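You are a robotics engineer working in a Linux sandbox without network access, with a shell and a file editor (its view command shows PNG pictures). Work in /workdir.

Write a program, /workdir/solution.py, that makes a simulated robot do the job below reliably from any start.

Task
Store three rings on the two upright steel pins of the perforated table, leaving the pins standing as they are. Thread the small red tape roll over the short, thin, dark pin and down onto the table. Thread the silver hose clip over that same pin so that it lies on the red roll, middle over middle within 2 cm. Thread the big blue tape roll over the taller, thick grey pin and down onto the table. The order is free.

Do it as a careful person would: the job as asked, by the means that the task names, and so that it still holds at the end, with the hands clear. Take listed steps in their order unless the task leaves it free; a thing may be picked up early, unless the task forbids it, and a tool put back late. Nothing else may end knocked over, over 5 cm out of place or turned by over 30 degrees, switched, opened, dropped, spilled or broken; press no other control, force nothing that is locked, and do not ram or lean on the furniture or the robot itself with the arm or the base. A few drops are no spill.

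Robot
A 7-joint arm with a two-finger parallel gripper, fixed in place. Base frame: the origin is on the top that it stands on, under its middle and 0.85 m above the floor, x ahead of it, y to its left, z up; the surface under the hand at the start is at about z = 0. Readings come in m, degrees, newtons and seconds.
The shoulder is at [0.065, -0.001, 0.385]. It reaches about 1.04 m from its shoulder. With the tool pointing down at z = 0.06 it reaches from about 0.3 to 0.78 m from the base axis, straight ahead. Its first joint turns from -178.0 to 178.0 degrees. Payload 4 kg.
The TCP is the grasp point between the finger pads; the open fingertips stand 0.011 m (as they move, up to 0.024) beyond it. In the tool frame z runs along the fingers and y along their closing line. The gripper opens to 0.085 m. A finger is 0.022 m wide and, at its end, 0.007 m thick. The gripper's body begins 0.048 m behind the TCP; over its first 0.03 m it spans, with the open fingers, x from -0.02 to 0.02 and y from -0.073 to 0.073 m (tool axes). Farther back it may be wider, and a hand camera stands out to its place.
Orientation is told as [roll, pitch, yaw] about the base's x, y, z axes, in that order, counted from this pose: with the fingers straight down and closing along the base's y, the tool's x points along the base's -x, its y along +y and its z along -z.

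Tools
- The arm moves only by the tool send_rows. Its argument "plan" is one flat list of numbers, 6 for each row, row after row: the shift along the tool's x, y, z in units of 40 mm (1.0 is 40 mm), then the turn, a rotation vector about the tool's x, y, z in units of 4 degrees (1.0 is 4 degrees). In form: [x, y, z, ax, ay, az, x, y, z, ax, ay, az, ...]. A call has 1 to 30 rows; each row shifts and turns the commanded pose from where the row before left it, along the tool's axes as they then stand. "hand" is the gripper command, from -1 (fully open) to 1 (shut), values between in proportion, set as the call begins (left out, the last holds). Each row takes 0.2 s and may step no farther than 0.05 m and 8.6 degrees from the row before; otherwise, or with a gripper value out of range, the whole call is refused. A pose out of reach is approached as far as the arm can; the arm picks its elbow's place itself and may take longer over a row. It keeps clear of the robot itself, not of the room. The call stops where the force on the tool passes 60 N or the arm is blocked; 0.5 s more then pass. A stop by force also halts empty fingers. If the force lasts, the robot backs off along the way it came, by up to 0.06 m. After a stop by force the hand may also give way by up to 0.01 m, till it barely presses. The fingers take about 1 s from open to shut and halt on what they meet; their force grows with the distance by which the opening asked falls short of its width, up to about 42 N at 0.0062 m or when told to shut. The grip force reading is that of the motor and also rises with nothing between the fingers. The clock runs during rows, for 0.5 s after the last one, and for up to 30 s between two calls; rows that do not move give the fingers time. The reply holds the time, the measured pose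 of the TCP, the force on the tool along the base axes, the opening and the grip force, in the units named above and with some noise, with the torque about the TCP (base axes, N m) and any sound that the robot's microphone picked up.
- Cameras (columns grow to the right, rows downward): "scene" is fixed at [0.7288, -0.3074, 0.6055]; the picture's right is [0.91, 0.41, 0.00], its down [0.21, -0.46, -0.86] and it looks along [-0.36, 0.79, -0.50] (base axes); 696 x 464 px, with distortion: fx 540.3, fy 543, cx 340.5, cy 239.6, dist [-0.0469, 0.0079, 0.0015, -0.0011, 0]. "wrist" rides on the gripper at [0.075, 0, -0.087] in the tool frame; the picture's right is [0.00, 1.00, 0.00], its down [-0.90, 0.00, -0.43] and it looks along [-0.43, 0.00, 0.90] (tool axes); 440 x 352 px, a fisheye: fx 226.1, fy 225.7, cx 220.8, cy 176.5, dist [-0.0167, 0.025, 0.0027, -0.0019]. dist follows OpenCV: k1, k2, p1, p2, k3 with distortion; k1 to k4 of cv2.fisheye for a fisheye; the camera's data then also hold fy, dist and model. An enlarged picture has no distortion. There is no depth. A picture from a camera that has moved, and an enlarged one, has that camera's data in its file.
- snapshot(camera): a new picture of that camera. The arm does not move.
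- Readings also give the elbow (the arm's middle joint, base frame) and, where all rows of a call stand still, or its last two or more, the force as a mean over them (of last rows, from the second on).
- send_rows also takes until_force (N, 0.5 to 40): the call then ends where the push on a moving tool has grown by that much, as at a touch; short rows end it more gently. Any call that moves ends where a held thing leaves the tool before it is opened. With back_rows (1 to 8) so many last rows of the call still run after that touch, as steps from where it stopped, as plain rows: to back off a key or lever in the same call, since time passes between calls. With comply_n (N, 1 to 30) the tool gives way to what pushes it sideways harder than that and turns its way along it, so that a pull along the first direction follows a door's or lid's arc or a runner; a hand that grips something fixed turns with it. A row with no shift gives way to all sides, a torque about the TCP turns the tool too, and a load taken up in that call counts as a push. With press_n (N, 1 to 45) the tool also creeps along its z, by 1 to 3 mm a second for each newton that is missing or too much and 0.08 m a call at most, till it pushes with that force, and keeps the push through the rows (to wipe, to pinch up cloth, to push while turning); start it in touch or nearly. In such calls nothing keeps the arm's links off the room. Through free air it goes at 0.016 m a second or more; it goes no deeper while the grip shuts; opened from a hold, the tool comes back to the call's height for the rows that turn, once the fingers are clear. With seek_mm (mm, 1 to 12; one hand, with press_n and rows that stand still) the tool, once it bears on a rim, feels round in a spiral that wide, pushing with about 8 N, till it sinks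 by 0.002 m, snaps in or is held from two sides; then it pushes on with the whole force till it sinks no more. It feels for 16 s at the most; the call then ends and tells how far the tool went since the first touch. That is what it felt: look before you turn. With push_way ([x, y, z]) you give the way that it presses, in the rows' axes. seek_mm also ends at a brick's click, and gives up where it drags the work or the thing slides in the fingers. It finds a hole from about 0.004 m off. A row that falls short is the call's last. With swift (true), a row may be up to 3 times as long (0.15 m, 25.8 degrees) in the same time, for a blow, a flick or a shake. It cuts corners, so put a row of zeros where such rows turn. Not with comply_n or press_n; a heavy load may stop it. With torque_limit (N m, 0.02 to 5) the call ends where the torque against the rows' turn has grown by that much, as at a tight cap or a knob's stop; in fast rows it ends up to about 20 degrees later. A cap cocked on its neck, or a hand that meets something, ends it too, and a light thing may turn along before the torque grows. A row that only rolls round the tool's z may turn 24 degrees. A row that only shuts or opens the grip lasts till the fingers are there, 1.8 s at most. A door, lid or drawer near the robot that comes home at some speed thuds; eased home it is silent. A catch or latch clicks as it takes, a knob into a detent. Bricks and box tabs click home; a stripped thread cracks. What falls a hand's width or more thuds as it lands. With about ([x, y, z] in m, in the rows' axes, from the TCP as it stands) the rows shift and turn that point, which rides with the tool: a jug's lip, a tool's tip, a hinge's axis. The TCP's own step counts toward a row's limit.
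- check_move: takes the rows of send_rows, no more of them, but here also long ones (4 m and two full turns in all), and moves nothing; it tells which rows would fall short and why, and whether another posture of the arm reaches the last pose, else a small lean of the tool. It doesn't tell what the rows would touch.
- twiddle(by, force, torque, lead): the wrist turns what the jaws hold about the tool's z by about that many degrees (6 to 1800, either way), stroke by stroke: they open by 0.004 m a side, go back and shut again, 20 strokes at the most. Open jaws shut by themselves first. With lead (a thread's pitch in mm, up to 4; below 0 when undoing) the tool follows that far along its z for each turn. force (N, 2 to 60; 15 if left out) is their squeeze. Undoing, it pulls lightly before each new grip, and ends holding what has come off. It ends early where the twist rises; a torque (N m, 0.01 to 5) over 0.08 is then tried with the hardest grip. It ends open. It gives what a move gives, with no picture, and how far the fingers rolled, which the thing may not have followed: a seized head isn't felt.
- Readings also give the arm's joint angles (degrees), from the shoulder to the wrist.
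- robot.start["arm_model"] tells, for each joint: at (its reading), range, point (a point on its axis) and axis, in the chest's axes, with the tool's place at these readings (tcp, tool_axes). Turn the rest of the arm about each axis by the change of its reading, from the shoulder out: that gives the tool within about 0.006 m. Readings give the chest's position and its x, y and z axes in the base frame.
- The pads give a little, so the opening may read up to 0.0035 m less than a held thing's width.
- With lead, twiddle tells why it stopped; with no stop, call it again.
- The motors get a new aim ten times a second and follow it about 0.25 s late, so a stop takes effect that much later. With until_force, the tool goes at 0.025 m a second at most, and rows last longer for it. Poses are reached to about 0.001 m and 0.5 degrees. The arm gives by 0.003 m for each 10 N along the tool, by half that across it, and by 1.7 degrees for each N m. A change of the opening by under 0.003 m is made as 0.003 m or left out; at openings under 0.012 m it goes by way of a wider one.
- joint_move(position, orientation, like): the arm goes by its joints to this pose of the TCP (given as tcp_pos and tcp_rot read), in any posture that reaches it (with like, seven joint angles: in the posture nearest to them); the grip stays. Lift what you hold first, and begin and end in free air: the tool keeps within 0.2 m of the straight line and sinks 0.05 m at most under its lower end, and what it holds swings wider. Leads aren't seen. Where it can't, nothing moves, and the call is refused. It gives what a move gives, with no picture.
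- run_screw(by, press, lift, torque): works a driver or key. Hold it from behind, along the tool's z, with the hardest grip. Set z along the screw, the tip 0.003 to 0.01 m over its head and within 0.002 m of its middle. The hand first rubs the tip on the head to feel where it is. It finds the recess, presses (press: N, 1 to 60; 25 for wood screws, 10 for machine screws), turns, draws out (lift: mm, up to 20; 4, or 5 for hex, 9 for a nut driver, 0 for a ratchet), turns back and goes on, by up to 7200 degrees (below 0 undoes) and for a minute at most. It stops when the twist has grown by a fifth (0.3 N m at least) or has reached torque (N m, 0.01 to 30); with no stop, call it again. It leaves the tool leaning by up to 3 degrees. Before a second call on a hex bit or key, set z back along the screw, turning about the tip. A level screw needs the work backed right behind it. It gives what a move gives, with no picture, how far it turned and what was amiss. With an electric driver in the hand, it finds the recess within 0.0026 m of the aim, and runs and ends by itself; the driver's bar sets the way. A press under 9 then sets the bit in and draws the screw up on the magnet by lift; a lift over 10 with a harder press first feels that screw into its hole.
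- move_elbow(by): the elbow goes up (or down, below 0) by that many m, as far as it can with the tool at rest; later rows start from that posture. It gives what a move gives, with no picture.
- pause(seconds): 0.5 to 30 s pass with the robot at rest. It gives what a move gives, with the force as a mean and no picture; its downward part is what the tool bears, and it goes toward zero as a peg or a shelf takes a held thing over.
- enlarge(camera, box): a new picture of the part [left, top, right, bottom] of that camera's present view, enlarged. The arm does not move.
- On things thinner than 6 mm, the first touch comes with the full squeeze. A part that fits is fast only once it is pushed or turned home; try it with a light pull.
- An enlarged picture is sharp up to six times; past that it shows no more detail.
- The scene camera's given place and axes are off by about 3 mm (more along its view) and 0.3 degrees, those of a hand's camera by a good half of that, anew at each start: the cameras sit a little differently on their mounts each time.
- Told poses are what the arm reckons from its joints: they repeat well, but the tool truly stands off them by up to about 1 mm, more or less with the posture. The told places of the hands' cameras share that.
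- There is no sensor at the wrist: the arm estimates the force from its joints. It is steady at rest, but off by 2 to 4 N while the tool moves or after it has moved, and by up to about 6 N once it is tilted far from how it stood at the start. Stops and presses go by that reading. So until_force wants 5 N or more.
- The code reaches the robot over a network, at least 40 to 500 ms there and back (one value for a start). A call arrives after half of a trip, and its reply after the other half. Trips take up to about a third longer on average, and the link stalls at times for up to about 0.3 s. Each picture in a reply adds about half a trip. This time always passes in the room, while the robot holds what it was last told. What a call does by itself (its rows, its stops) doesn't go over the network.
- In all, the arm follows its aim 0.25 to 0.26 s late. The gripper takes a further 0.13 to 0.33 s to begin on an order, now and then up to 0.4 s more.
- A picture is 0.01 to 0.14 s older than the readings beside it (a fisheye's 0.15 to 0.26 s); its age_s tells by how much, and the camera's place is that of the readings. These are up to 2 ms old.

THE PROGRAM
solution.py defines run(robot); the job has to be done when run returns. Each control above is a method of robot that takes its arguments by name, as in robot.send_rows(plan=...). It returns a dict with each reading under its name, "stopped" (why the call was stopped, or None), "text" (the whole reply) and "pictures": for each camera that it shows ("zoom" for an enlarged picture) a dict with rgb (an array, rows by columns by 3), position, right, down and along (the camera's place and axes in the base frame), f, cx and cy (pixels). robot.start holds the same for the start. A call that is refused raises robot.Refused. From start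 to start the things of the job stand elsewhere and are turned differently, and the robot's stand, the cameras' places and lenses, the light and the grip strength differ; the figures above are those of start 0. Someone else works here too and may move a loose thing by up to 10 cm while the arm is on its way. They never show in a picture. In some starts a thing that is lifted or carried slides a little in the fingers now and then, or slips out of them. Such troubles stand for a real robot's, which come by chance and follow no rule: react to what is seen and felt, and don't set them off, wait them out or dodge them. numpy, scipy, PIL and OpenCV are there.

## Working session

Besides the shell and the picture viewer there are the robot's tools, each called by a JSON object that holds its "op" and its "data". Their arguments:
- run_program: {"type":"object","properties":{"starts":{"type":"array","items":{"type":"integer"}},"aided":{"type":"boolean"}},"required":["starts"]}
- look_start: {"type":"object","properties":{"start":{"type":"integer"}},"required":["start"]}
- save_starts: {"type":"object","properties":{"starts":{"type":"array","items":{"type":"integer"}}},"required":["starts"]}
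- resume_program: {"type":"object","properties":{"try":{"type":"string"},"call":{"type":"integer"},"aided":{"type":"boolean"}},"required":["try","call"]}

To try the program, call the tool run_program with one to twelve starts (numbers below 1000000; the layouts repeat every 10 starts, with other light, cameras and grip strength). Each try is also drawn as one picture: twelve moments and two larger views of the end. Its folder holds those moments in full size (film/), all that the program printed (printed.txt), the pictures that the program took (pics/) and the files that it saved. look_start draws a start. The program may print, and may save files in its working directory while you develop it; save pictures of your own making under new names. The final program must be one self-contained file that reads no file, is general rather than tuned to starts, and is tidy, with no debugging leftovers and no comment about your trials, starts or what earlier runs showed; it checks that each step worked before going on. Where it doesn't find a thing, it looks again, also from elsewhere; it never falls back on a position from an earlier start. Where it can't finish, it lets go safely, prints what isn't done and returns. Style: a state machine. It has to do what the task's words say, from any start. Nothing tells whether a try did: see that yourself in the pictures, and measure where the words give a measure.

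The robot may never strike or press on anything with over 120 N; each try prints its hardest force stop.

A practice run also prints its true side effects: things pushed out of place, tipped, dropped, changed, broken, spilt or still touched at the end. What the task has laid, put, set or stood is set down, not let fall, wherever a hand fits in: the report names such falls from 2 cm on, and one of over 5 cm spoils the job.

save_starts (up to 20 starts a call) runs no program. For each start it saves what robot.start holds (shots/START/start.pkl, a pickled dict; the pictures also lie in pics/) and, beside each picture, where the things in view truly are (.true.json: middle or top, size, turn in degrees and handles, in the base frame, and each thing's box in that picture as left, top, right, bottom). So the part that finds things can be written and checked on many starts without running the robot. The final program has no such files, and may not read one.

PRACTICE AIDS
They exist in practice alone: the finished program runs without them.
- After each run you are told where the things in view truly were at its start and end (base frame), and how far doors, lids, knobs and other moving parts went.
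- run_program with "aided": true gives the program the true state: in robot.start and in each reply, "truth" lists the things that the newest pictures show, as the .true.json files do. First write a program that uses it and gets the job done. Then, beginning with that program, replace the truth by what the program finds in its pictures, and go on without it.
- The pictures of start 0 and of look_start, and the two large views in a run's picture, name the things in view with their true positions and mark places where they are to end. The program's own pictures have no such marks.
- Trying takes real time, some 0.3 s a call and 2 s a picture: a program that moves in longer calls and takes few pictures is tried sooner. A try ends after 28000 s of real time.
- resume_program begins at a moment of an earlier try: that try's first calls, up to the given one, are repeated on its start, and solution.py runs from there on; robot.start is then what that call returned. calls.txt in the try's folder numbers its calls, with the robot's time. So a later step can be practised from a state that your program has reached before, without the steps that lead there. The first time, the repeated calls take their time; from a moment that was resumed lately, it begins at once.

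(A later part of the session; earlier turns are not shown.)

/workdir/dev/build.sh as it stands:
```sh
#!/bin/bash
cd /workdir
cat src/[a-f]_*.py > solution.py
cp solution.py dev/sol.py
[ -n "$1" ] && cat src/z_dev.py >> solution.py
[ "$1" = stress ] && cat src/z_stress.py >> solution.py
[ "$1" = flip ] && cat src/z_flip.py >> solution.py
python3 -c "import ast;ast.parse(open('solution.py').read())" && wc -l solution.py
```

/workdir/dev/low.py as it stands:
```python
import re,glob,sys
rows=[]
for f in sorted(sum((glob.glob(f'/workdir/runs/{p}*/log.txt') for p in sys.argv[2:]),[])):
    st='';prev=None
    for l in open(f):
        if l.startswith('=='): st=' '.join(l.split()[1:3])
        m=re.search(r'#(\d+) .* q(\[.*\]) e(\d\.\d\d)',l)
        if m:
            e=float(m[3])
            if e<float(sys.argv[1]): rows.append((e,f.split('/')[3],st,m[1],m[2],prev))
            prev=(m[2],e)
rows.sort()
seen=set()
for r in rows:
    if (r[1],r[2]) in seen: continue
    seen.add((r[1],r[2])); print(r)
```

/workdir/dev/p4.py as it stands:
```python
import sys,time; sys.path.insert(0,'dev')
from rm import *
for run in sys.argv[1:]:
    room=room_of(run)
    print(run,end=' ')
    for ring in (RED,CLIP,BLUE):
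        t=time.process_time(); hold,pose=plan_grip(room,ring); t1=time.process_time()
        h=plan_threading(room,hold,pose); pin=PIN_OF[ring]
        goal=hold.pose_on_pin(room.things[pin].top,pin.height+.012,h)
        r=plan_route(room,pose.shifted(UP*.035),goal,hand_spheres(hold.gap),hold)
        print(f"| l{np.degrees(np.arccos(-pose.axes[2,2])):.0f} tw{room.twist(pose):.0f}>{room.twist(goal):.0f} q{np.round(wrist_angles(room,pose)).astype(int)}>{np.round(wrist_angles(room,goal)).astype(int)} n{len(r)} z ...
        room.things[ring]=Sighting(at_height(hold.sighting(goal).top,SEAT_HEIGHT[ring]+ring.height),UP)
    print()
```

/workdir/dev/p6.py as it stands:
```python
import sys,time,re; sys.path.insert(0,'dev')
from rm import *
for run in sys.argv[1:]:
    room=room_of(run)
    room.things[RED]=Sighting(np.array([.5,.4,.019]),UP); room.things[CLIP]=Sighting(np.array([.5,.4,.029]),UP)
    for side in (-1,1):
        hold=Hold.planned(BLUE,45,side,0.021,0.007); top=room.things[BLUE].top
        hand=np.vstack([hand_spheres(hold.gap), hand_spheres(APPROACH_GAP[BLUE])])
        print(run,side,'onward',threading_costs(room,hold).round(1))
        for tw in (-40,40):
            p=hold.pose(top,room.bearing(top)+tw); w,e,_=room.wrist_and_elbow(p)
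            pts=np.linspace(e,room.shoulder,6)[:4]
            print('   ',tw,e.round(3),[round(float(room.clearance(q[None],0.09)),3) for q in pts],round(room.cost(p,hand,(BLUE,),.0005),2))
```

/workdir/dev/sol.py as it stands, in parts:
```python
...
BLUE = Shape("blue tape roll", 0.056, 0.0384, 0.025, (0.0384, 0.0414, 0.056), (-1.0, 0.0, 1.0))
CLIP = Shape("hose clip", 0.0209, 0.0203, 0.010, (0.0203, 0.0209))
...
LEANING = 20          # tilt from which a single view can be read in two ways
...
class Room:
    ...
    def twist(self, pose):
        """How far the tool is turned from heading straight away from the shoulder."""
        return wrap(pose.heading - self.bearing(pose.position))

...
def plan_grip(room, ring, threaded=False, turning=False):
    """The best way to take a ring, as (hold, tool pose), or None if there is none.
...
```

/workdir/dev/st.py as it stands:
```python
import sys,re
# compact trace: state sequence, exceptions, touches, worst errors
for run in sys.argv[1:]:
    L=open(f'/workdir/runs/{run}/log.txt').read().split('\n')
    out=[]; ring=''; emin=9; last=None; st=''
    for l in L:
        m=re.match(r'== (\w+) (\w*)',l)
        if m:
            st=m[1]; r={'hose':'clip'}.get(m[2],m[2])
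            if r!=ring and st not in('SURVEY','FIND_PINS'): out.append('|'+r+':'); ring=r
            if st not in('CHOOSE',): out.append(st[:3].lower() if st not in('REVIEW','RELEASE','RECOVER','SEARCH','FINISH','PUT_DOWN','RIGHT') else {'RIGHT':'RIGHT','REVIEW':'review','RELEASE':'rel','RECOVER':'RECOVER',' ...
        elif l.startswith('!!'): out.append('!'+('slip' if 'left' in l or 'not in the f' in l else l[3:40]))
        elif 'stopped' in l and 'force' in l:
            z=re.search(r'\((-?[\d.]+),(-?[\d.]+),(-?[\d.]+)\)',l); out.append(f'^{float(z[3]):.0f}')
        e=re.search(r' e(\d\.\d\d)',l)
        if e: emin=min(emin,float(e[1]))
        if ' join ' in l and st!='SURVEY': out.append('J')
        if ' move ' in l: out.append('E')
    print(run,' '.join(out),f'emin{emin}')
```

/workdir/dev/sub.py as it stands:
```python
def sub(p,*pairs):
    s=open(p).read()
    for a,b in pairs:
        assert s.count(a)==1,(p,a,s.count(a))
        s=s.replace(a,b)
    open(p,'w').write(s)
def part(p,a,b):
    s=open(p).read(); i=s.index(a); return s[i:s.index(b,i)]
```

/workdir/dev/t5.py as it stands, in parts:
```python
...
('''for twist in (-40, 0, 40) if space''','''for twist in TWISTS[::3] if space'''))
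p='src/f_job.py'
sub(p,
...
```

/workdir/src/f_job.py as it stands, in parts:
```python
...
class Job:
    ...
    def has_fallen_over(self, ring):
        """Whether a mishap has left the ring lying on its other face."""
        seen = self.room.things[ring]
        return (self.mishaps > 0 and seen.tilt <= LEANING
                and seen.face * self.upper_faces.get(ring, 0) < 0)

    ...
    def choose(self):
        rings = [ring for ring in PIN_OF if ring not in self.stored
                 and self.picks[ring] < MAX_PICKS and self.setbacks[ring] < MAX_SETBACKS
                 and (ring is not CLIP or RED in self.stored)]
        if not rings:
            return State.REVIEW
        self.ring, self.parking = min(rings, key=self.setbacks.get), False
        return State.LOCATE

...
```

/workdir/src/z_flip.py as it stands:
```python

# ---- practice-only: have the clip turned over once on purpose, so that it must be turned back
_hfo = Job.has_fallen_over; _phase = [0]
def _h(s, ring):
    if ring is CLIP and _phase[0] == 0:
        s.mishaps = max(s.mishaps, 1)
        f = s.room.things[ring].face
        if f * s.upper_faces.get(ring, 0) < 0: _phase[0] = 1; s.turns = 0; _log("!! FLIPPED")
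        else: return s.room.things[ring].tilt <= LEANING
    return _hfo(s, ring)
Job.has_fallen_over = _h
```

```bash
cd /workdir; cat >> dev/p6.py <<'E'
    hold,pose=plan_grip(room,BLUE,threaded=True); print('threaded',room.twist(pose),hold.top)
    hold,pose=plan_grip(room,BLUE); print('default',room.twist(pose),hold.top)
E
python3 dev/p6.py 017_start60 | tail -2; sed -i 's/plan_grip(room,ring)/plan_grip(room,ring,threaded=True)/' dev/p4.py
R="017_start60 017_start61 017_start62 017_start63 017_start64 017_start65 017_start66 017_start67 017_start68 017_start69"; python3 dev/p4.py $R > /tmp/new2.txt; cp dev/final_v2.py dev/sol.py;  python3 dev/p4.py $R > /tmp/old.txt; dev/build.sh flip; diff <(sed 's/ [0-9.]*\/[0-9.]*s//g' /tmp/old.txt) <(sed 's/ [0-9.]*\/[0-9.]*s//g' /tmp/new2.txt) && echo same plans; cat /tmp/new2.txt
```

```text
threaded 43.08059621322687 [ 0.00150322 -0.0455      0.01117993]
default -42.97106733845095 [0.00031371 0.0455     0.01014006]
1681 solution.py
1c1
< 017_start60 | l0 tw0>0 q[ 0 33]>[ 0 47] n3 z55 | l30 tw40>50 q[34 42]>[62 31] n4 z55 | l50 tw43>45 q[81 41]>[91 44] n3 z85 
---
> 017_start60 | l0 tw0>0 q[ 0 33]>[ 0 47] n3 z55 | l25 tw40>50 q[25 48]>[49 30] n4 z55 | l50 tw43>45 q[81 41]>[91 44] n3 z85 
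017_start60 | l0 tw0>0 q[ 0 33]>[ 0 47] n3 z55 0.3/0.1s | l25 tw40>50 q[25 48]>[49 30] n4 z55 0.3/0.1s | l50 tw43>45 q[81 41]>[91 44] n3 z85 0.3/0.1s 
017_start61 | l5 tw-10>-10 q[-1 42]>[-1 38] n3 z55 0.3/0.0s | l5 tw30>30 q[ 3 55]>[ 4 39] n3 z55 0.2/0.0s | l50 tw-38>-37 q[-85  37]>[-113   44] n3 z85 0.3/0.1s 
017_start62 | l5 tw0>0 q[ 0 49]>[ 0 38] n3 z55 0.3/0.0s | l5 tw20>20 q[ 2 56]>[ 3 39] n3 z55 0.2/0.0s | l50 tw43>45 q[92 42]>[91 44] n4 z85 0.3/0.5s 
017_start63 | l0 tw-0>0 q[ 0 30]>[ 0 47] n3 z45 0.3/0.0s | l25 tw10>50 q[ 9 33]>[49 30] n3 z55 0.3/0.1s | l50 tw43>45 q[81 41]>[91 44] n3 z85 0.3/0.2s 
017_start64 | l0 tw-0>0 q[ 0 31]>[ 0 47] n3 z45 0.3/0.0s | l25 tw10>50 q[ 8 37]>[49 30] n3 z45 0.4/0.0s | l50 tw43>45 q[82 41]>[91 44] n4 z85 0.3/0.3s 
017_start65 | l0 tw0>0 q[ 0 26]>[ 0 47] n3 z55 0.3/0.0s | l30 tw-30>-50 q[-28  40]>[-62  31] n3 z45 0.4/0.0s | l50 tw43>45 q[86 41]>[91 44] n4 z85 0.3/0.3s 
017_start66 | l0 tw-10>-10 q[ 0 34]>[ 0 47] n3 z55 0.2/0.0s | l5 tw-20>-20 q[-3 45]>[-3 39] n3 z55 0.4/0.0s | l50 tw43>45 q[83 41]>[91 44] n3 z85 0.3/0.1s 
017_start67 | l0 tw0>0 q[ 0 40]>[ 0 47] n3 z45 0.2/0.0s | l10 tw0>0 q[ 0 54]>[ 0 29] n3 z55 0.2/0.0s | l50 tw43>45 q[85 41]>[91 44] n4 z85 0.3/0.3s 
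017_start68 | l0 tw30>30 q[ 0 29]>[ 0 47] n3 z45 0.6/0.0s | l5 tw20>20 q[ 3 40]>[ 3 39] n3 z55 0.4/0.0s | l50 tw43>45 q[77 42]>[91 44] n3 z85 0.3/0.1s 
017_start69 | l0 tw0>0 q[ 0 35]>[ 0 47] n3 z55 0.2/0.0s | l15 tw-20>-40 q[-8 49]>[-23  29] n3 z45 0.2/0.0s | l50 tw43>45 q[84 41]>[91 44] n3 z85 0.3/0.1s 
```

```bash
cd /workdir; python3 - <<'E'
import sys; sys.path.insert(0,'dev')
from sub import sub, part
sub('src/f_job.py',
('''        seen = self.room.things[ring]
        return (self.mishaps > 0 and seen.tilt <= LEANING
''','''        seen = self.room.things.get(ring)
        return (self.mishaps > 0 and seen is not None and seen.tilt <= LEANING
'''),
('''        self.ring, self.parking = min(rings, key=self.setbacks.get), False
''','''        self.ring = min(rings, key=lambda ring: (self.setbacks[ring], self.has_fallen_over(ring)))
        self.parking = False
'''))
sub('src/z_flip.py',("if ring is CLIP and _phase[0] == 0:","if ring is CLIP and _phase[0] == 0 and s.upper_faces.get(CLIP):"))
E
dev/build.sh flip; awk 'length>100' src/[a-f]*.py
```

```text
1682 solution.py
```

{"op": "run_program", "data": {"starts": [3011,3012,3010,3017,3019,3021,3022], "aided": true}}

```text
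start 3011: the program ran to its end; ended at 560 s after 294 calls; force stops 0; side effects: hose clip tipped; picture: runs/032_start3011/film.png
truly, at the start (base frame, m): insulating tape middle [0.594, 0.356, 0.01], turned -49.0 degrees; short stop pin middle [0.5, 0.4, 0.005], turned 90.0 degrees; hose clip middle [0.48, 0.566, 0.006], turned 169.0 degrees; masking tape middle [0.609, 0.61, 0.013], turned 144.0 degrees; long stop pin middle [0.35, 0.55, 0.023], turned 90.0 degrees; grey metal block middle [0.315, 0.166, 0.144], turned 90.0 degrees; steel base plate middle [0.284, 0.169, 0.01], turned 90.0 degrees; touch sensor switch middle [0.196, 0.614, 0.072], slid to 0.0 (shut 0.0, open 0.012); laser cladding head middle [0.214, 0.617, 0.042], turned -59.0 degrees; fibre dust cap middle [0.309, 0.676, 0.04], turned -59.0 degrees
truly, at the end (base frame, m): insulating tape middle [0.5, 0.401, 0.01], turned -43.0 degrees; short stop pin middle [0.5, 0.4, 0.005], turned 90.0 degrees; hose clip middle [0.621, 0.301, 0.005], turned 123.0 degrees; masking tape middle [0.345, 0.537, 0.013], turned 160.0 degrees; long stop pin middle [0.35, 0.55, 0.023], turned 90.0 degrees; grey metal block middle [0.315, 0.166, 0.144], turned 90.0 degrees; steel base plate middle [0.284, 0.169, 0.01], turned 90.0 degrees
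truly, parts that move: touch sensor switch slides from 0 (shut) to 12 (open) mm: 0 at the start, 0 to 0 on the way, 0 at the end
Step PUT_DOWN was cut short: there is no clear way
Step PUT_DOWN was cut short: there is no clear way
Step PUT_DOWN was cut short: there is no clear way
Step PUT_DOWN was cut short: there is no clear way
Step PUT_DOWN was cut short: there is no clear way
Step PUT_DOWN was cut short: there is no clear way
Step PUT_DOWN was cut short: there is no clear way
Step PUT_DOWN was cut short: there is no clear way
Step PUT_DOWN was cut short: there is no clear way
Step PUT_DOWN was cut short: there is no clear way
Step PUT_DOWN was cut short: there is no clear way
Step PUT_DOWN was cut short: there is no clear way
Step PUT_DOWN was cut short: there is no clear way
Step PUT_DOWN was cut short: there is no clear way
Step PUT_DOWN was cut short: there is no clear way
Step PUT_DOWN was cut short: there is no clear way
Step PUT_DOWN was cut short: there is no clear way
Step PUT_DOWN was cut short: there is no clear way
Step PUT_DOWN was cut short: there is no clear way
Step PUT_DOWN was cut short: there is no clear way
Step PUT_DOWN was cut short: there is no clear way
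Step PUT_DOWN was cut short: there is no clear way
Step PUT_DOWN was cut short: there is no clear way
Step PUT_DOWN was cut short: there is no clear way
Step PUT_DOWN was cut short: there is no clear way
Step PUT_DOWN was cut short: there is no clear way
Step PUT_DOWN was cut short: there is no clear way
Step PUT_DOWN was cut short: there is no clear way
Step PUT_DOWN was cut short: there is no clear way
Step PUT_DOWN was cut short: there is no clear way
Step PUT_DOWN was cut short: there is no clear way
Step PUT_DOWN was cut short: there is no clear way
Step PUT_DOWN was cut short: there is no clear way
Step PUT_DOWN was cut short: there is no clear way
Step PUT_DOWN was cut short: there is no clear way
Step PUT_DOWN was cut short: there is no clear way
Step PUT_DOWN was cut short: there is no clear way
Step PUT_DOWN was cut short: there is no clear way
Step PUT_DOWN was cut short: there is no clear way
Not done: the hose clip is not stored on the short pin.

start 3012: the program ran to its end; ended at 674 s after 336 calls; force stops 0; side effects: none; picture: runs/032_start3012/film.png
truly, at the start (base frame, m): insulating tape middle [0.588, 0.427, 0.01], turned -147.0 degrees; short stop pin middle [0.5, 0.4, 0.005], turned 90.0 degrees; hose clip middle [0.442, 0.601, 0.006], turned 180.0 degrees; masking tape middle [0.672, 0.287, 0.013], turned -15.0 degrees; long stop pin middle [0.35, 0.55, 0.023], turned 90.0 degrees; grey metal block middle [0.315, 0.166, 0.144], turned 90.0 degrees; steel base plate middle [0.284, 0.169, 0.01], turned 90.0 degrees; touch sensor switch middle [0.196, 0.614, 0.072], slid to 0.0 (shut 0.0, open 0.012)
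truly, at the end (base frame, m): insulating tape middle [0.501, 0.4, 0.01], turned -111.0 degrees; short stop pin middle [0.5, 0.4, 0.005], turned 90.0 degrees; hose clip middle [0.506, 0.402, 0.025], turned 104.0 degrees; masking tape middle [0.36, 0.54, 0.013], turned 27.0 degrees; long stop pin middle [0.35, 0.55, 0.023], turned 90.0 degrees; fibre dust cap middle [0.309, 0.676, 0.04], turned -59.0 degrees; touch sensor switch middle [0.196, 0.614, 0.072], slid to 0.0 (shut 0.0, open 0.012); laser cladding head middle [0.214, 0.617, 0.042], turned -59.0 degrees; worn copper nozzle middle [0.091, 0.543, 0.04], turned -59.0 degrees; grey metal block middle [0.315, 0.166, 0.144], turned 90.0 degrees; steel base plate middle [0.284, 0.169, 0.01], turned 90.0 degrees; flange nut middle [0.05, 0.25, 0.052], turned 90.0 degrees
truly, parts that move: touch sensor switch slides from 0 (shut) to 12 (open) mm: 0 at the start, 0 to 0 on the way, 0 at the end
Step PUT_DOWN was cut short: stopped in row 8: the held thing left the tool; the commanded pose is now the measured one
Step PUT_DOWN was cut short: stopped in row 6: the held thing left the tool; the commanded pose is now the measured one
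Step CARRY was cut short: stopped in row 5: the held thing left the tool; the commanded pose is now the measured one
Step GRIP was cut short: the ring is not in the fingers
All three rings are stored on their pins.

start 3010: the program ran to its end; ended at 869 s after 400 calls; force stops 0; side effects: none; picture: runs/032_start3010/film.png
truly, at the start (base frame, m): insulating tape middle [0.542, 0.24, 0.01], turned -17.0 degrees; short stop pin middle [0.5, 0.4, 0.005], turned 90.0 degrees; hose clip middle [0.616, 0.572, 0.006], turned -178.0 degrees; masking tape middle [0.635, 0.465, 0.013], turned -79.0 degrees; long stop pin middle [0.35, 0.55, 0.023], turned 90.0 degrees; grey metal block middle [0.315, 0.166, 0.144], turned 90.0 degrees; steel base plate middle [0.284, 0.169, 0.01], turned 90.0 degrees; touch sensor switch middle [0.196, 0.614, 0.072], slid to 0.0 (shut 0.0, open 0.012)
truly, at the end (base frame, m): insulating tape middle [0.501, 0.401, 0.01], turned -3.0 degrees; short stop pin middle [0.5, 0.4, 0.005], turned 90.0 degrees; hose clip middle [0.505, 0.404, 0.025], turned 130.0 degrees; masking tape middle [0.361, 0.541, 0.013], turned -53.0 degrees; long stop pin middle [0.35, 0.55, 0.023], turned 90.0 degrees; fibre dust cap middle [0.309, 0.676, 0.04], turned -59.0 degrees; touch sensor switch middle [0.196, 0.614, 0.072], slid to 0.0 (shut 0.0, open 0.012); laser cladding head middle [0.214, 0.617, 0.042], turned -59.0 degrees; worn copper nozzle middle [0.091, 0.543, 0.04], turned -59.0 degrees; grey metal block middle [0.315, 0.166, 0.144], turned 90.0 degrees; steel base plate middle [0.284, 0.169, 0.01], turned 90.0 degrees; flange nut middle [0.05, 0.25, 0.052], turned 90.0 degrees
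truly, parts that move: touch sensor switch slides from 0 (shut) to 12 (open) mm: 0 at the start, 0 to 0 on the way, 0 at the end
Step GRIP was cut short: the ring is not in the fingers
Step PUT_DOWN was cut short: stopped in row 8: the held thing left the tool; the commanded pose is now the measured one
Step TURN_OVER was cut short: the ring is not in the fingers
All three rings are stored on their pins.

start 3017: the program ran to its end; ended at 581 s after 266 calls; force stops 0; side effects: none; picture: runs/032_start3017/film.png
truly, at the start (base frame, m): insulating tape middle [0.627, 0.114, 0.01], turned 112.0 degrees; short stop pin middle [0.5, 0.4, 0.005], turned 90.0 degrees; hose clip middle [0.489, 0.608, 0.006], turned -45.0 degrees; masking tape middle [0.638, 0.427, 0.013], turned -160.0 degrees; long stop pin middle [0.35, 0.55, 0.023], turned 90.0 degrees; grey metal block middle [0.316, 0.166, 0.144], turned 90.0 degrees; steel base plate middle [0.284, 0.169, 0.01], turned 90.0 degrees; touch sensor switch middle [0.196, 0.614, 0.072], slid to 0.0 (shut 0.0, open 0.012); laser cladding head middle [0.214, 0.617, 0.042], turned -59.0 degrees; flange nut middle [0.05, 0.25, 0.052], turned 90.0 degrees; fibre dust cap middle [0.309, 0.676, 0.04], turned -59.0 degrees; worn copper nozzle middle [0.091, 0.543, 0.04], turned -59.0 degrees
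truly, at the end (base frame, m): insulating tape middle [0.5, 0.399, 0.01], turned 143.0 degrees; short stop pin middle [0.5, 0.4, 0.005], turned 90.0 degrees; hose clip middle [0.5, 0.397, 0.025], turned -1.0 degrees; masking tape middle [0.361, 0.542, 0.013], turned -133.0 degrees; long stop pin middle [0.35, 0.55, 0.023], turned 90.0 degrees; fibre dust cap middle [0.309, 0.676, 0.04], turned -59.0 degrees; touch sensor switch middle [0.196, 0.614, 0.072], slid to 0.0 (shut 0.0, open 0.012); laser cladding head middle [0.214, 0.617, 0.042], turned -59.0 degrees; worn copper nozzle middle [0.091, 0.543, 0.04], turned -59.0 degrees; grey metal block middle [0.316, 0.166, 0.144], turned 90.0 degrees; steel base plate middle [0.284, 0.169, 0.01], turned 90.0 degrees; flange nut middle [0.05, 0.25, 0.052], turned 90.0 degrees
truly, parts that move: touch sensor switch slides from 0 (shut) to 12 (open) mm: 0 at the start, 0 to 0 on the way, 0 at the end
All three rings are stored on their pins.

start 3019: the program ran to its end; ended at 616 s after 352 calls; force stops 0; side effects: none; picture: runs/032_start3019/film.png
truly, at the start (base frame, m): insulating tape middle [0.565, 0.215, 0.01], turned -173.0 degrees; short stop pin middle [0.5, 0.4, 0.005], turned 90.0 degrees; hose clip middle [0.439, 0.663, 0.006], turned -61.0 degrees; masking tape middle [0.611, 0.471, 0.013], turned -49.0 degrees; long stop pin middle [0.35, 0.55, 0.023], turned 90.0 degrees; grey metal block middle [0.316, 0.166, 0.144], turned 90.0 degrees; steel base plate middle [0.284, 0.169, 0.01], turned 90.0 degrees; touch sensor switch middle [0.196, 0.614, 0.072], slid to 0.0 (shut 0.0, open 0.012); flange nut middle [0.05, 0.25, 0.052], turned 90.0 degrees; laser cladding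 head middle [0.214, 0.617, 0.042], turned -59.0 degrees
truly, at the end (base frame, m): insulating tape middle [0.501, 0.4, 0.01], turned -154.0 degrees; short stop pin middle [0.5, 0.4, 0.005], turned 90.0 degrees; hose clip middle [0.505, 0.404, 0.025], turned 126.0 degrees; masking tape middle [0.361, 0.543, 0.013], turned -25.0 degrees; long stop pin middle [0.35, 0.55, 0.023], turned 90.0 degrees; fibre dust cap middle [0.309, 0.676, 0.04], turned -59.0 degrees; touch sensor switch middle [0.196, 0.614, 0.072], slid to 0.0 (shut 0.0, open 0.012); laser cladding head middle [0.214, 0.617, 0.042], turned -59.0 degrees; worn copper nozzle middle [0.091, 0.543, 0.04], turned -59.0 degrees; grey metal block middle [0.316, 0.166, 0.144], turned 90.0 degrees; steel base plate middle [0.284, 0.169, 0.01], turned 90.0 degrees; flange nut middle [0.05, 0.25, 0.052], turned 90.0 degrees
truly, parts that move: touch sensor switch slides from 0 (shut) to 12 (open) mm: 0 at the start, 0 to 0 on the way, 0 at the end
Step CARRY was cut short: stopped in row 8: the held thing left the tool; the commanded pose is now the measured one
Step CARRY was cut short: stopped in row 4: the held thing left the tool; the commanded pose is now the measured one
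Step PUT_DOWN was cut short: stopped in row 6: the held thing left the tool; the commanded pose is now the measured one
All three rings are stored on their pins.

start 3021: the program ran to its end; ended at 489 s after 255 calls; force stops 0; side effects: none; picture: runs/032_start3021/film.png
truly, at the start (base frame, m): insulating tape middle [0.594, 0.356, 0.01], turned -49.0 degrees; short stop pin middle [0.5, 0.4, 0.005], turned 90.0 degrees; hose clip middle [0.48, 0.566, 0.006], turned 169.0 degrees; masking tape middle [0.609, 0.61, 0.013], turned 144.0 degrees; long stop pin middle [0.35, 0.55, 0.023], turned 90.0 degrees; grey metal block middle [0.315, 0.166, 0.144], turned 90.0 degrees; nozzle tray middle [0.59, -0.16, 0.007], turned 92.0 degrees; new copper nozzle middle [0.591, -0.205, 0.033], turned 90.0 degrees; steel base plate middle [0.284, 0.169, 0.01], turned 90.0 degrees
truly, at the end (base frame, m): insulating tape middle [0.5, 0.401, 0.01], turned -42.0 degrees; short stop pin middle [0.5, 0.4, 0.005], turned 90.0 degrees; hose clip middle [0.584, 0.303, 0.006], turned 163.0 degrees; masking tape middle [0.343, 0.539, 0.013], turned 163.0 degrees; long stop pin middle [0.35, 0.55, 0.023], turned 90.0 degrees; grey metal block middle [0.315, 0.166, 0.144], turned 90.0 degrees; steel base plate middle [0.284, 0.169, 0.01], turned 90.0 degrees
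truly, parts that move: touch sensor switch slides from 0 (shut) to 12 (open) mm: 0 at the start, 0 to 0 on the way, 0 at the end
Step PUT_DOWN was cut short: there is no clear way
Step PUT_DOWN was cut short: there is no clear way
Step PUT_DOWN was cut short: there is no clear way
Step PUT_DOWN was cut short: there is no clear way
Step PUT_DOWN was cut short: there is no clear way
Step PUT_DOWN was cut short: there is no clear way
Step PUT_DOWN was cut short: there is no clear way
Step PUT_DOWN was cut short: there is no clear way
Step PUT_DOWN was cut short: there is no clear way
Step PUT_DOWN was cut short: there is no clear way
Step PUT_DOWN was cut short: there is no clear way
Step PUT_DOWN was cut short: there is no clear way
Step PUT_DOWN was cut short: there is no clear way
Step PUT_DOWN was cut short: there is no clear way
Step PUT_DOWN was cut short: there is no clear way
Step PUT_DOWN was cut short: there is no clear way
Step PUT_DOWN was cut short: there is no clear way
Step PUT_DOWN was cut short: there is no clear way
Step PUT_DOWN was cut short: there is no clear way
Step PUT_DOWN was cut short: there is no clear way
Step PUT_DOWN was cut short: there is no clear way
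Step PUT_DOWN was cut short: there is no clear way
Step PUT_DOWN was cut short: there is no clear way
Step PUT_DOWN was cut short: there is no clear way
Step PUT_DOWN was cut short: there is no clear way
Step PUT_DOWN was cut short: there is no clear way
Step PUT_DOWN was cut short: there is no clear way
Step PUT_DOWN was cut short: there is no clear way
Step PUT_DOWN was cut short: there is no clear way
Step PUT_DOWN was cut short: there is no clear way
Step PUT_DOWN was cut short: there is no clear way
Step PUT_DOWN was cut short: there is no clear way
Step PUT_DOWN was cut short: there is no clear way
Step PUT_DOWN was cut short: there is no clear way
Step PUT_DOWN was cut short: there is no clear way
Step PUT_DOWN was cut short: there is no clear way
Step PUT_DOWN was cut short: there is no clear way
Step PUT_DOWN was cut short: there is no clear way
Step PUT_DOWN was cut short: there is no clear way
Not done: the hose clip is not stored on the short pin.

start 3022: the program ran to its end; ended at 640 s after 332 calls; force stops 0; side effects: none; picture: runs/032_start3022/film.png
truly, at the start (base frame, m): insulating tape middle [0.588, 0.427, 0.01], turned -147.0 degrees; short stop pin middle [0.5, 0.4, 0.005], turned 90.0 degrees; hose clip middle [0.442, 0.601, 0.006], turned 180.0 degrees; masking tape middle [0.672, 0.287, 0.013], turned -15.0 degrees; long stop pin middle [0.35, 0.55, 0.023], turned 90.0 degrees; grey metal block middle [0.315, 0.166, 0.144], turned 90.0 degrees; steel base plate middle [0.284, 0.169, 0.01], turned 90.0 degrees
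truly, at the end (base frame, m): insulating tape middle [0.5, 0.4, 0.01], turned -155.0 degrees; short stop pin middle [0.5, 0.4, 0.005], turned 90.0 degrees; hose clip middle [0.501, 0.398, 0.025], turned 11.0 degrees; masking tape middle [0.345, 0.536, 0.013], turned -47.0 degrees; long stop pin middle [0.35, 0.55, 0.023], turned 90.0 degrees; touch sensor switch middle [0.196, 0.614, 0.072], slid to 0.0 (shut 0.0, open 0.012); fibre dust cap middle [0.309, 0.676, 0.04], turned -59.0 degrees; laser cladding head middle [0.214, 0.617, 0.042], turned -59.0 degrees; worn copper nozzle middle [0.091, 0.543, 0.04], turned -59.0 degrees; grey metal block middle [0.315, 0.166, 0.144], turned 90.0 degrees; steel base plate middle [0.284, 0.169, 0.01], turned 90.0 degrees; flange nut middle [0.05, 0.25, 0.052], turned 90.0 degrees
truly, parts that move: touch sensor switch slides from 0 (shut) to 12 (open) mm: 0 at the start, 0 to 0 on the way, 0 at the end
Step CARRY was cut short: stopped in row 9: the held thing left the tool; the commanded pose is now the measured one
Step PUT_DOWN was cut short: stopped in row 7: the held thing left the tool; the commanded pose is now the measured one
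Step TURN_OVER was cut short: stopped in row 7: the held thing left the tool; the commanded pose is now the measured one
All three rings are stored on their pins.
```

```bash
cd /workdir; python3 dev/st.py $(ls runs | grep ^032) | sed 's/\(!Stuck there is no clear way RECOVER [^ ]* *\)\{3,\}/LOOP /' | cut -c1-700; python3 dev/low.py 0.44 032; for s in 3011 3021; do grep -m1 -B14 -A22 "no clear way" runs/032_start$s/log.txt | grep -v "candid\|enlarge" | cut -c1-200; echo ...; tail -12 runs/032_start$s/log.txt | cut -c1-200; done
```

```text
032_start3010 sur fin E |red: loc rea gri car thr sea ^27 rel loc |clip: loc tur rea gri PUTDOWN E ^26 |blue: loc rea E E gri ^67 !slip RECOVER loc E rea E gri car E thr sea ^37 rel loc J |clip: loc tur E PUTDOWN E !slip RECOVER loc SEARCH E tur E E E PUTDOWN E E ^30 loc !FLIPPED tur E E E ^41 !slip RECOVER loc E tur E E PUTDOWN E ^28 loc SEARCH E RIGHT PUTDOWN E ^35 loc E rea gri car thr sea ^43 rel loc review end emin0.42
032_start3011 sur fin E |red: loc rea gri car car thr sea ^30 rel loc |clip: loc tur rea gri PUTDOWN ^25 |blue: loc rea E gri car E thr sea ^32 rel loc |clip: loc tur E E PUTDOWN ^29 loc !FLIPPED tur E PUTDOWN LOOP !Stuck there is no clear way end ^44 emin0.38
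032_start3012 sur fin E |red: loc rea loc SEARCH rea gri car thr sea ^24 rel loc |clip: loc tur rea gri PUTDOWN !slip RECOVER loc tur rea gri PUTDOWN ^27 |blue: loc rea E E gri car car thr sea ^40 rel loc E |clip: loc E tur E PUTDOWN E ^28 loc !FLIPPED tur E PUTDOWN E !slip RECOVER loc rea E gri PUTDOWN ^24 loc rea gri car !slip RECOVER loc SEARCH rea gri ^54 !slip RECOVER loc rea gri car thr sea ^43 rel loc review end emin0.37
032_start3017 sur fin E |red: loc rea gri car thr sea ^22 rel loc |clip: loc tur rea gri PUTDOWN E ^26 |blue: loc rea E E gri car E thr sea ^33 rel loc J |clip: loc tur E E E PUTDOWN E ^28 loc E !FLIPPED tur E E PUTDOWN E ^30 loc rea gri car thr sea ^44 rel loc review end emin0.42
032_start3019 sur fin E |red: loc rea gri car !slip RECOVER loc rea gri car thr sea ^22 rel loc |clip: loc tur rea gri PUTDOWN E ^26 |blue: loc rea E E gri car !slip RECOVER loc E rea E gri car thr sea ^32 rel loc E |clip: loc E tur E E E PUTDOWN E E ^33 loc !FLIPPED tur E E PUTDOWN E ^32 loc SEARCH tur E E E PUTDOWN E !slip RECOVER loc E rea gri PUTDOWN ^25 loc rea gri car thr sea ^44 rel loc review end emin0.46
032_start3021 sur fin E |red: loc rea gri car thr sea ^27 rel loc |clip: loc tur rea gri PUTDOWN E ^29 |blue: loc rea E E gri car thr sea ^32 rel loc E J |clip: loc tur E E E PUTDOWN LOOP !Stuck there is no clear way end ^50 emin0.43
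032_start3022 sur fin E |red: loc rea loc SEARCH rea gri car thr sea ^24 rel loc |clip: loc tur rea gri PUTDOWN ^25 |blue: loc rea E gri car !slip RECOVER loc E rea E E E gri car thr sea ^31 rel loc |clip: loc tur rea gri PUTDOWN E ^26 loc tur E E PUTDOWN E !slip RECOVER loc SEARCH !FLIPPED tur E E E !slip RECOVER loc E tur E PUTDOWN E ^29 loc rea gri car E thr sea ^46 rel loc review end emin0.4
(0.37, '032_start3012', 'TURN_OVER hose', '192', '[3, 92, -18, 40, -40, 76, 128]', ('[2, 87, -18, 45, -40, 74, 127]', 0.41))
(0.38, '032_start3011', 'TURN_OVER hose', '203', '[5, 90, -7, 41, -51, 78, 131]', ('[5, 86, -6, 45, -52, 78, 131]', 0.41))
(0.39, '032_start3011', 'PUT_DOWN hose', '177', '[22, 88, 24, 15, -44, 108, -34]', ('[31, 81, 28, 32, -36, 100, -11]', 0.45))
(0.4, '032_start3022', 'TURN_OVER hose', '215', '[-5, 88, -12, 50, -46, 74, 135]', ('[-5, 84, -12, 53, -47, 74, 134]', 0.43))
(0.42, '032_start3010', 'TURN_OVER hose', '285', '[-8, 85, -12, 60, -39, 76, 143]', ('[-8, 81, -12, 64, -40, 75, 143]', 0.45))
(0.42, '032_start3012', 'PUT_DOWN hose', '207', '[16, 85, 14, 26, -38, 100, -36]', ('[22, 82, 16, 31, -31, 99, -23]', 0.44))
(0.42, '032_start3017', 'PUT_DOWN hose', '216', '[7, 84, 21, 24, -30, 102, -17]', ('[14, 78, 23, 36, -24, 92, 2]', 0.47))
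(0.42, '032_start3022', 'PUT_DOWN hose', '288', '[-4, 86, -22, 44, -22, 74, -56]', ('[-4, 82, -22, 48, -23, 74, -57]', 0.45))
(0.43, '032_start3010', 'GRIP hose', '100', '[31, 84, -28, 35, 11, 47, 48]', ('[32, 84, -28, 35, 11, 47, 48]', 0.43))
(0.43, '032_start3010', 'REACH hose', '98', '[32, 84, -28, 35, 11, 47, 48]', ('[31, 81, -29, 36, 11, 48, 47]', 0.46))
(0.43, '032_start3021', 'TURN_OVER hose', '164', '[4, 84, -8, 59, -58, 65, 138]', ('[4, 81, -8, 62, -59, 66, 137]', 0.45))
    #202 t369.6 send n4  (611.8,327.1,52.3) [-0.3, 59.8, -68.5] F[0.4, 0.8, 1.9] gap64.2/0.1 q[5, 86, -6, 45, -52, 78, 131] e0.41  
    #203 t371.7 send n7 {'until_force': 8} (612.1,326.8,22.1) [-0.4, 59.9, -68.5] F[-0.2, 0.6, 2.3] gap64.2/0.1 q[5, 90, -7, 41, -51, 78, 131] e0.38  
  fit hose clip -> [(609.9,340.1,10.0) tilt0 s0.87] TRUE (604.3,334.4,11.0) tilt175 yaw134.0 0.2s
  face -1 s0.87 tilt0 TRUE (604.3,334.4,11.0) tilt175 yaw134.0
    #205 t374.1 send n1 {'hand': 1.0} (613.0,326.6,23.1) [0.6, 60.0, -67.7] F[-1.5, 0.8, 2.2] gap50.9/32.8 q[5, 90, -7, 41, -51, 78, 131] e0.38  
    #206 t376.4 send n8 {'until_force': 12} (612.6,326.5,57.7) [0.7, 59.8, -67.6] F[-0.2, 1.0, -0.4] gap50.9/33.0 q[4, 86, -7, 46, -51, 78, 131] e0.42  
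    #207 t378.5 send n7  (612.5,326.6,61.3) [0.0, 40.0, -68.2] F[-0.9, 1.8, -1.5] gap50.9/33.1 q[13, 74, 2, 57, -46, 66, 125] e0.50  
    #208 t380.7 send n8  (612.5,327.0,63.6) [0.3, 20.0, -68.2] F[-0.1, 2.5, -0.1] gap50.9/33.1 q[26, 67, 12, 62, -37, 57, 112] e0.55  
    #209 t383.0 send n8  (612.2,327.6,67.7) [-0.1, 0.0, -68.3] F[-0.5, 1.0, -0.3] gap50.9/32.7 q[41, 67, 26, 60, -28, 59, 96] e0.54  
== PUT_DOWN hose clip t383.0 Hold((-0.4,0.0,27.0) ax[-0.74, 0.0, -0.67] gap50.9)
  plan_put_down  -> <(603.7,335.5,27.8) h-57 l48> 0.0s
  route None 0.9s
!! Stuck there is no clear way
== RECOVER hose clip t383.0 Hold((-0.4,0.0,27.0) ax[-0.74, 0.0, -0.67] gap50.9)
    #210 t385.1 paus n0  (612.2,327.4,67.5) [-0.1, 0.0, -68.3] F[-0.5, 1.0, -0.3] gap50.9/32.9 q[41, 67, 26, 60, -28, 59, 96] e0.54  
    #211 t386.6 send n4 {'until_force': 12} (612.6,327.8,82.0) [-0.1, 0.0, -68.3] F[-1.4, 1.3, -1.9] gap50.9/33.0 q[41, 66, 26, 59, -27, 60, 96] e0.55  
== PUT_DOWN hose clip t386.6 Hold((-0.4,0.0,27.0) ax[-0.74, 0.0, -0.67] gap50.9)
  plan_put_down  -> <(603.7,335.5,27.8) h-57 l48> 0.0s
  route None 0.9s
!! Stuck there is no clear way
== RECOVER hose clip t386.6 Hold((-0.4,0.0,27.0) ax[-0.74, 0.0, -0.67] gap50.9)
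    #212 t388.6 paus n0  (612.6,327.7,81.6) [-0.1, 0.0, -68.3] F[-1.2, 1.2, -2.1] gap50.9/32.9 q[41, 66, 26, 59, -27, 60, 96] e0.55  
    #213 t390.1 send n4 {'until_force': 12} (612.5,327.9,96.6) [-0.1, 0.0, -68.3] F[0.0, 1.3, -3.0] gap50.9/33.2 q[41, 65, 26, 59, -27, 61, 96] e0.56  
== PUT_DOWN hose clip t390.1 Hold((-0.4,0.0,27.0) ax[-0.74, 0.0, -0.67] gap50.9)
  plan_put_down  -> <(603.7,335.5,27.8) h-57 l48> 0.0s
  route None 1.0s
!! Stuck there is no clear way
== RECOVER hose clip t390.1 Hold((-0.4,0.0,27.0) ax[-0.74, 0.0, -0.67] gap50.9)
    #214 t392.3 paus n0  (612.5,327.9,96.2) [-0.1, 0.0, -68.3] F[0.0, 1.3, -3.0] gap50.9/33.0 q[41, 65, 26, 59, -27, 61, 96] e0.56  
    #215 t393.8 send n4 {'until_force': 12} (612.4,327.6,111.9) [-0.1, 0.0, -68.3] F[0.1, 0.3, -2.3] gap50.9/33.7 q[41, 64, 26, 59, -26, 62, 95] e0.57  
== PUT_DOWN hose clip t393.8 Hold((-0.4,0.0,27.0) ax[-0.74, 0.0, -0.67] gap50.9)
  plan_put_down  -> <(603.7,335.5,27.8) h-57 l48> 0.0s
  route None 0.9s
!! Stuck there is no clear way
== RECOVER hose clip t393.8 Hold((-0.4,0.0,27.0) ax[-0.74, 0.0, -0.67] gap50.9)
...
!! Stuck there is no clear way
== FINISH hose clip t515.0 Hold((-0.4,0.0,27.0) ax[-0.74, 0.0, -0.67] gap50.9)
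  route None 0.3s
    #286 t522.3 send n30 {'until_force': 6} (602.4,320.1,431.6) [8.0, 1.3, -67.9] F[0.4, 1.4, 1.0] gap49.8/29.1 q[26, 41, -12, 43, 8, 88, 78] e0.70  
    #287 t529.0 send n30 {'until_force': 6} (602.0,319.9,341.1) [7.9, 1.3, -67.9] F[0.9, 1.5, -0.4] gap49.8/29.1 q[25, 42, -12, 58, 9, 72, 77] e0.70  
    #288 t535.6 send n30 {'until_force': 6} (602.8,319.8,252.5) [7.9, 1.3, -67.9] F[0.9, 0.9, 0.8] gap49.8/29.0 q[24, 46, -12, 68, 10, 59, 75] e0.68  
    #289 t542.4 send n30 {'until_force': 6} (602.5,320.3,163.1) [7.9, 1.3, -67.9] F[-0.4, 0.8, 0.6] gap49.8/28.7 q[25, 52, -11, 73, 12, 48, 74] e0.65  
    #290 t549.0 send n30 {'until_force': 6} (602.8,321.1,73.1) [8.4, 1.9, -67.9] F[0.7, 1.2, 1.3] gap49.8/29.3 q[25, 60, -10, 75, 13, 37, 73] e0.60  
    #291 t552.3 send n25 {'until_force': 6} (602.2,320.2,43.6) [7.9, 1.4, -67.9] F[0.0, 2.0, 0.7] gap49.8/28.5 q[26, 63, -9, 75, 14, 36, 72] e0.58 stopped in row 13: the force on the tool changed 
    #292 t553.6 send n1 {'hand': -0.43} (602.3,320.2,43.4) [7.9, 1.3, -67.9] F[0.3, 2.1, 0.2] gap61.2/0.1 q[26, 63, -9, 75, 14, 36, 72] e0.58  
    #293 t555.5 send n6 {'until_force': 12} (602.1,320.2,70.0) [8.0, 1.4, -67.9] F[0.9, 1.3, -1.6] gap61.2/0.0 q[25, 60, -10, 75, 14, 38, 72] e0.59  
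    #294 t559.9 send n19 {'until_force': 15} (602.6,320.3,160.8) [7.9, 1.4, -67.9] F[0.9, 1.0, -1.7] gap61.2/0.0 q[24, 52, -12, 73, 13, 48, 73] e0.64  
    #163 t300.8 send n4  (597.3,341.8,51.6) [-0.4, 60.2, -76.8] F[-0.3, 0.8, 0.2] gap64.5/0.1 q[4, 81, -8, 62, -59, 66, 137] e0.45  
    #164 t302.7 send n6 {'until_force': 8} (598.8,341.0,22.3) [0.4, 60.0, -76.0] F[-0.1, 2.6, 0.3] gap64.5/0.0 q[4, 84, -8, 59, -58, 65, 138] e0.43  
  fit hose clip -> [(594.7,354.3,10.0) tilt0 s0.88] TRUE (595.1,355.4,12.0) tilt0 yaw166.0 0.3s
  face 1 s0.88 tilt0 TRUE (595.1,355.4,12.0) tilt0 yaw166.0
    #166 t305.6 send n1 {'hand': 1.0} (598.8,341.2,23.0) [0.5, 60.0, -76.0] F[0.4, 2.3, 0.4] gap40.8/35.7 q[4, 84, -8, 59, -58, 65, 138] e0.43  
    #167 t307.9 send n8 {'until_force': 12} (598.5,341.0,57.8) [0.5, 60.0, -75.9] F[-0.1, 2.9, -2.3] gap40.8/35.5 q[4, 80, -8, 62, -59, 66, 138] e0.46  
    #168 t310.2 send n8  (598.9,341.1,61.0) [0.2, 39.7, -76.3] F[-0.5, 1.2, 0.4] gap40.8/35.5 q[15, 69, 1, 69, -53, 55, 126] e0.53  
    #169 t312.3 send n7  (597.0,342.6,64.6) [-0.1, 20.0, -76.4] F[-0.2, 0.1, -1.3] gap40.8/35.3 q[30, 65, 15, 69, -43, 52, 108] e0.56  
    #170 t314.6 send n8  (597.5,342.1,66.3) [0.2, 0.2, -76.6] F[0.4, 0.6, -1.1] gap40.8/34.9 q[44, 67, 28, 62, -31, 58, 88] e0.55  
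== PUT_DOWN hose clip t314.6 Hold((-0.4,0.0,27.0) ax[-0.74, 0.0, -0.67] gap42.0)
  plan_put_down  -> <(605.1,339.3,27.8) h-56 l48> 0.0s
  route None 1.1s
!! Stuck there is no clear way
== RECOVER hose clip t314.6 Hold((-0.4,0.0,27.0) ax[-0.74, 0.0, -0.67] gap42.0)
    #171 t317.0 paus n0  (597.5,342.1,66.4) [0.1, 0.2, -76.6] F[0.4, 0.6, -1.1] gap40.8/35.2 q[44, 67, 28, 62, -31, 58, 88] e0.55  
    #172 t318.5 send n4 {'until_force': 12} (597.5,342.1,81.3) [0.2, 0.2, -76.6] F[0.3, 0.6, -1.8] gap40.8/35.5 q[44, 66, 28, 62, -30, 59, 88] e0.55  
== PUT_DOWN hose clip t318.5 Hold((-0.4,0.0,27.0) ax[-0.74, 0.0, -0.67] gap42.0)
  plan_put_down  -> <(605.1,339.3,27.8) h-56 l48> 0.0s
  route None 1.2s
!! Stuck there is no clear way
== RECOVER hose clip t318.5 Hold((-0.4,0.0,27.0) ax[-0.74, 0.0, -0.67] gap42.0)
    #173 t320.9 paus n0  (597.5,342.1,81.2) [0.2, 0.2, -76.6] F[0.3, 0.6, -1.7] gap40.8/36.4 q[44, 66, 28, 62, -30, 59, 88] e0.55  
    #174 t322.5 send n4 {'until_force': 12} (597.5,341.6,96.1) [0.2, 0.2, -76.6] F[-0.8, -0.1, -1.8] gap40.8/35.9 q[44, 64, 28, 62, -30, 60, 88] e0.56  
== PUT_DOWN hose clip t322.5 Hold((-0.4,0.0,27.0) ax[-0.74, 0.0, -0.67] gap42.0)
  plan_put_down  -> <(605.1,339.3,27.8) h-56 l48> 0.0s
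  route None 1.2s
!! Stuck there is no clear way
== RECOVER hose clip t322.5 Hold((-0.4,0.0,27.0) ax[-0.74, 0.0, -0.67] gap42.0)
    #175 t325.0 paus n0  (597.6,341.6,95.9) [0.1, 0.2, -76.6] F[0.3, 0.2, -1.7] gap40.8/35.7 q[45, 65, 30, 62, -31, 61, 89] e0.56  
    #176 t326.5 send n4 {'until_force': 12} (597.2,341.9,110.9) [0.2, 0.2, -76.6] F[0.2, -0.5, -1.6] gap40.8/35.9 q[45, 63, 30, 62, -30, 62, 88] e0.57  
== PUT_DOWN hose clip t326.5 Hold((-0.4,0.0,27.0) ax[-0.74, 0.0, -0.67] gap42.0)
  plan_put_down  -> <(605.1,339.3,27.8) h-56 l48> 0.0s
  route None 1.0s
!! Stuck there is no clear way
== RECOVER hose clip t326.5 Hold((-0.4,0.0,27.0) ax[-0.74, 0.0, -0.67] gap42.0)
...
!! Stuck there is no clear way
== FINISH hose clip t444.2 Hold((-0.4,0.0,27.0) ax[-0.74, 0.0, -0.67] gap42.0)
  route None 0.5s
    #247 t451.9 send n30 {'until_force': 6} (576.1,327.8,432.1) [5.3, 1.6, -76.4] F[0.7, 0.5, -0.5] gap40.8/35.4 q[35, 40, 7, 45, -4, 90, 73] e0.71  
    #248 t458.6 send n30 {'until_force': 6} (576.9,328.3,341.5) [5.2, 1.6, -76.4] F[-0.3, 0.7, 2.4] gap40.8/35.3 q[35, 40, 6, 60, -4, 74, 74] e0.70  
    #249 t465.3 send n30 {'until_force': 6} (576.2,327.2,252.8) [5.2, 1.7, -76.4] F[0.5, -0.7, 0.9] gap40.8/34.9 q[35, 44, 6, 69, -5, 61, 74] e0.69  
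    #250 t472.0 send n30 {'until_force': 6} (576.3,327.6,163.4) [5.2, 1.6, -76.4] F[-0.3, 0.9, -0.2] gap40.8/35.5 q[35, 50, 5, 75, -5, 50, 74] e0.65  
    #251 t478.7 send n30 {'until_force': 6} (577.6,328.4,74.4) [5.3, 1.7, -76.4] F[-0.8, 1.0, 1.3] gap40.8/35.4 q[35, 59, 4, 76, -6, 40, 75] e0.60  
    #252 t481.4 send n25 {'until_force': 6} (577.2,327.8,49.9) [5.2, 1.7, -76.4] F[-0.7, 1.1, 2.5] gap40.8/35.7 q[34, 61, 4, 76, -6, 38, 75] e0.59 stopped in row 10: the force on the tool changed 
    #253 t482.8 send n1 {'hand': -0.22} (577.2,327.8,49.8) [5.2, 1.7, -76.4] F[-0.4, 1.4, 1.8] gap52.4/0.0 q[34, 61, 4, 76, -6, 38, 75] e0.59  
    #254 t484.5 send n5 {'until_force': 12} (576.8,327.4,70.2) [5.3, 1.7, -76.4] F[0.8, 0.2, -0.6] gap52.4/0.2 q[34, 59, 4, 76, -5, 39, 75] e0.60  
    #255 t488.9 send n18 {'until_force': 15} (577.0,326.3,160.1) [5.2, 1.7, -76.4] F[-0.1, 0.7, -1.7] gap52.4/0.1 q[34, 51, 4, 75, -4, 49, 74] e0.65  
```

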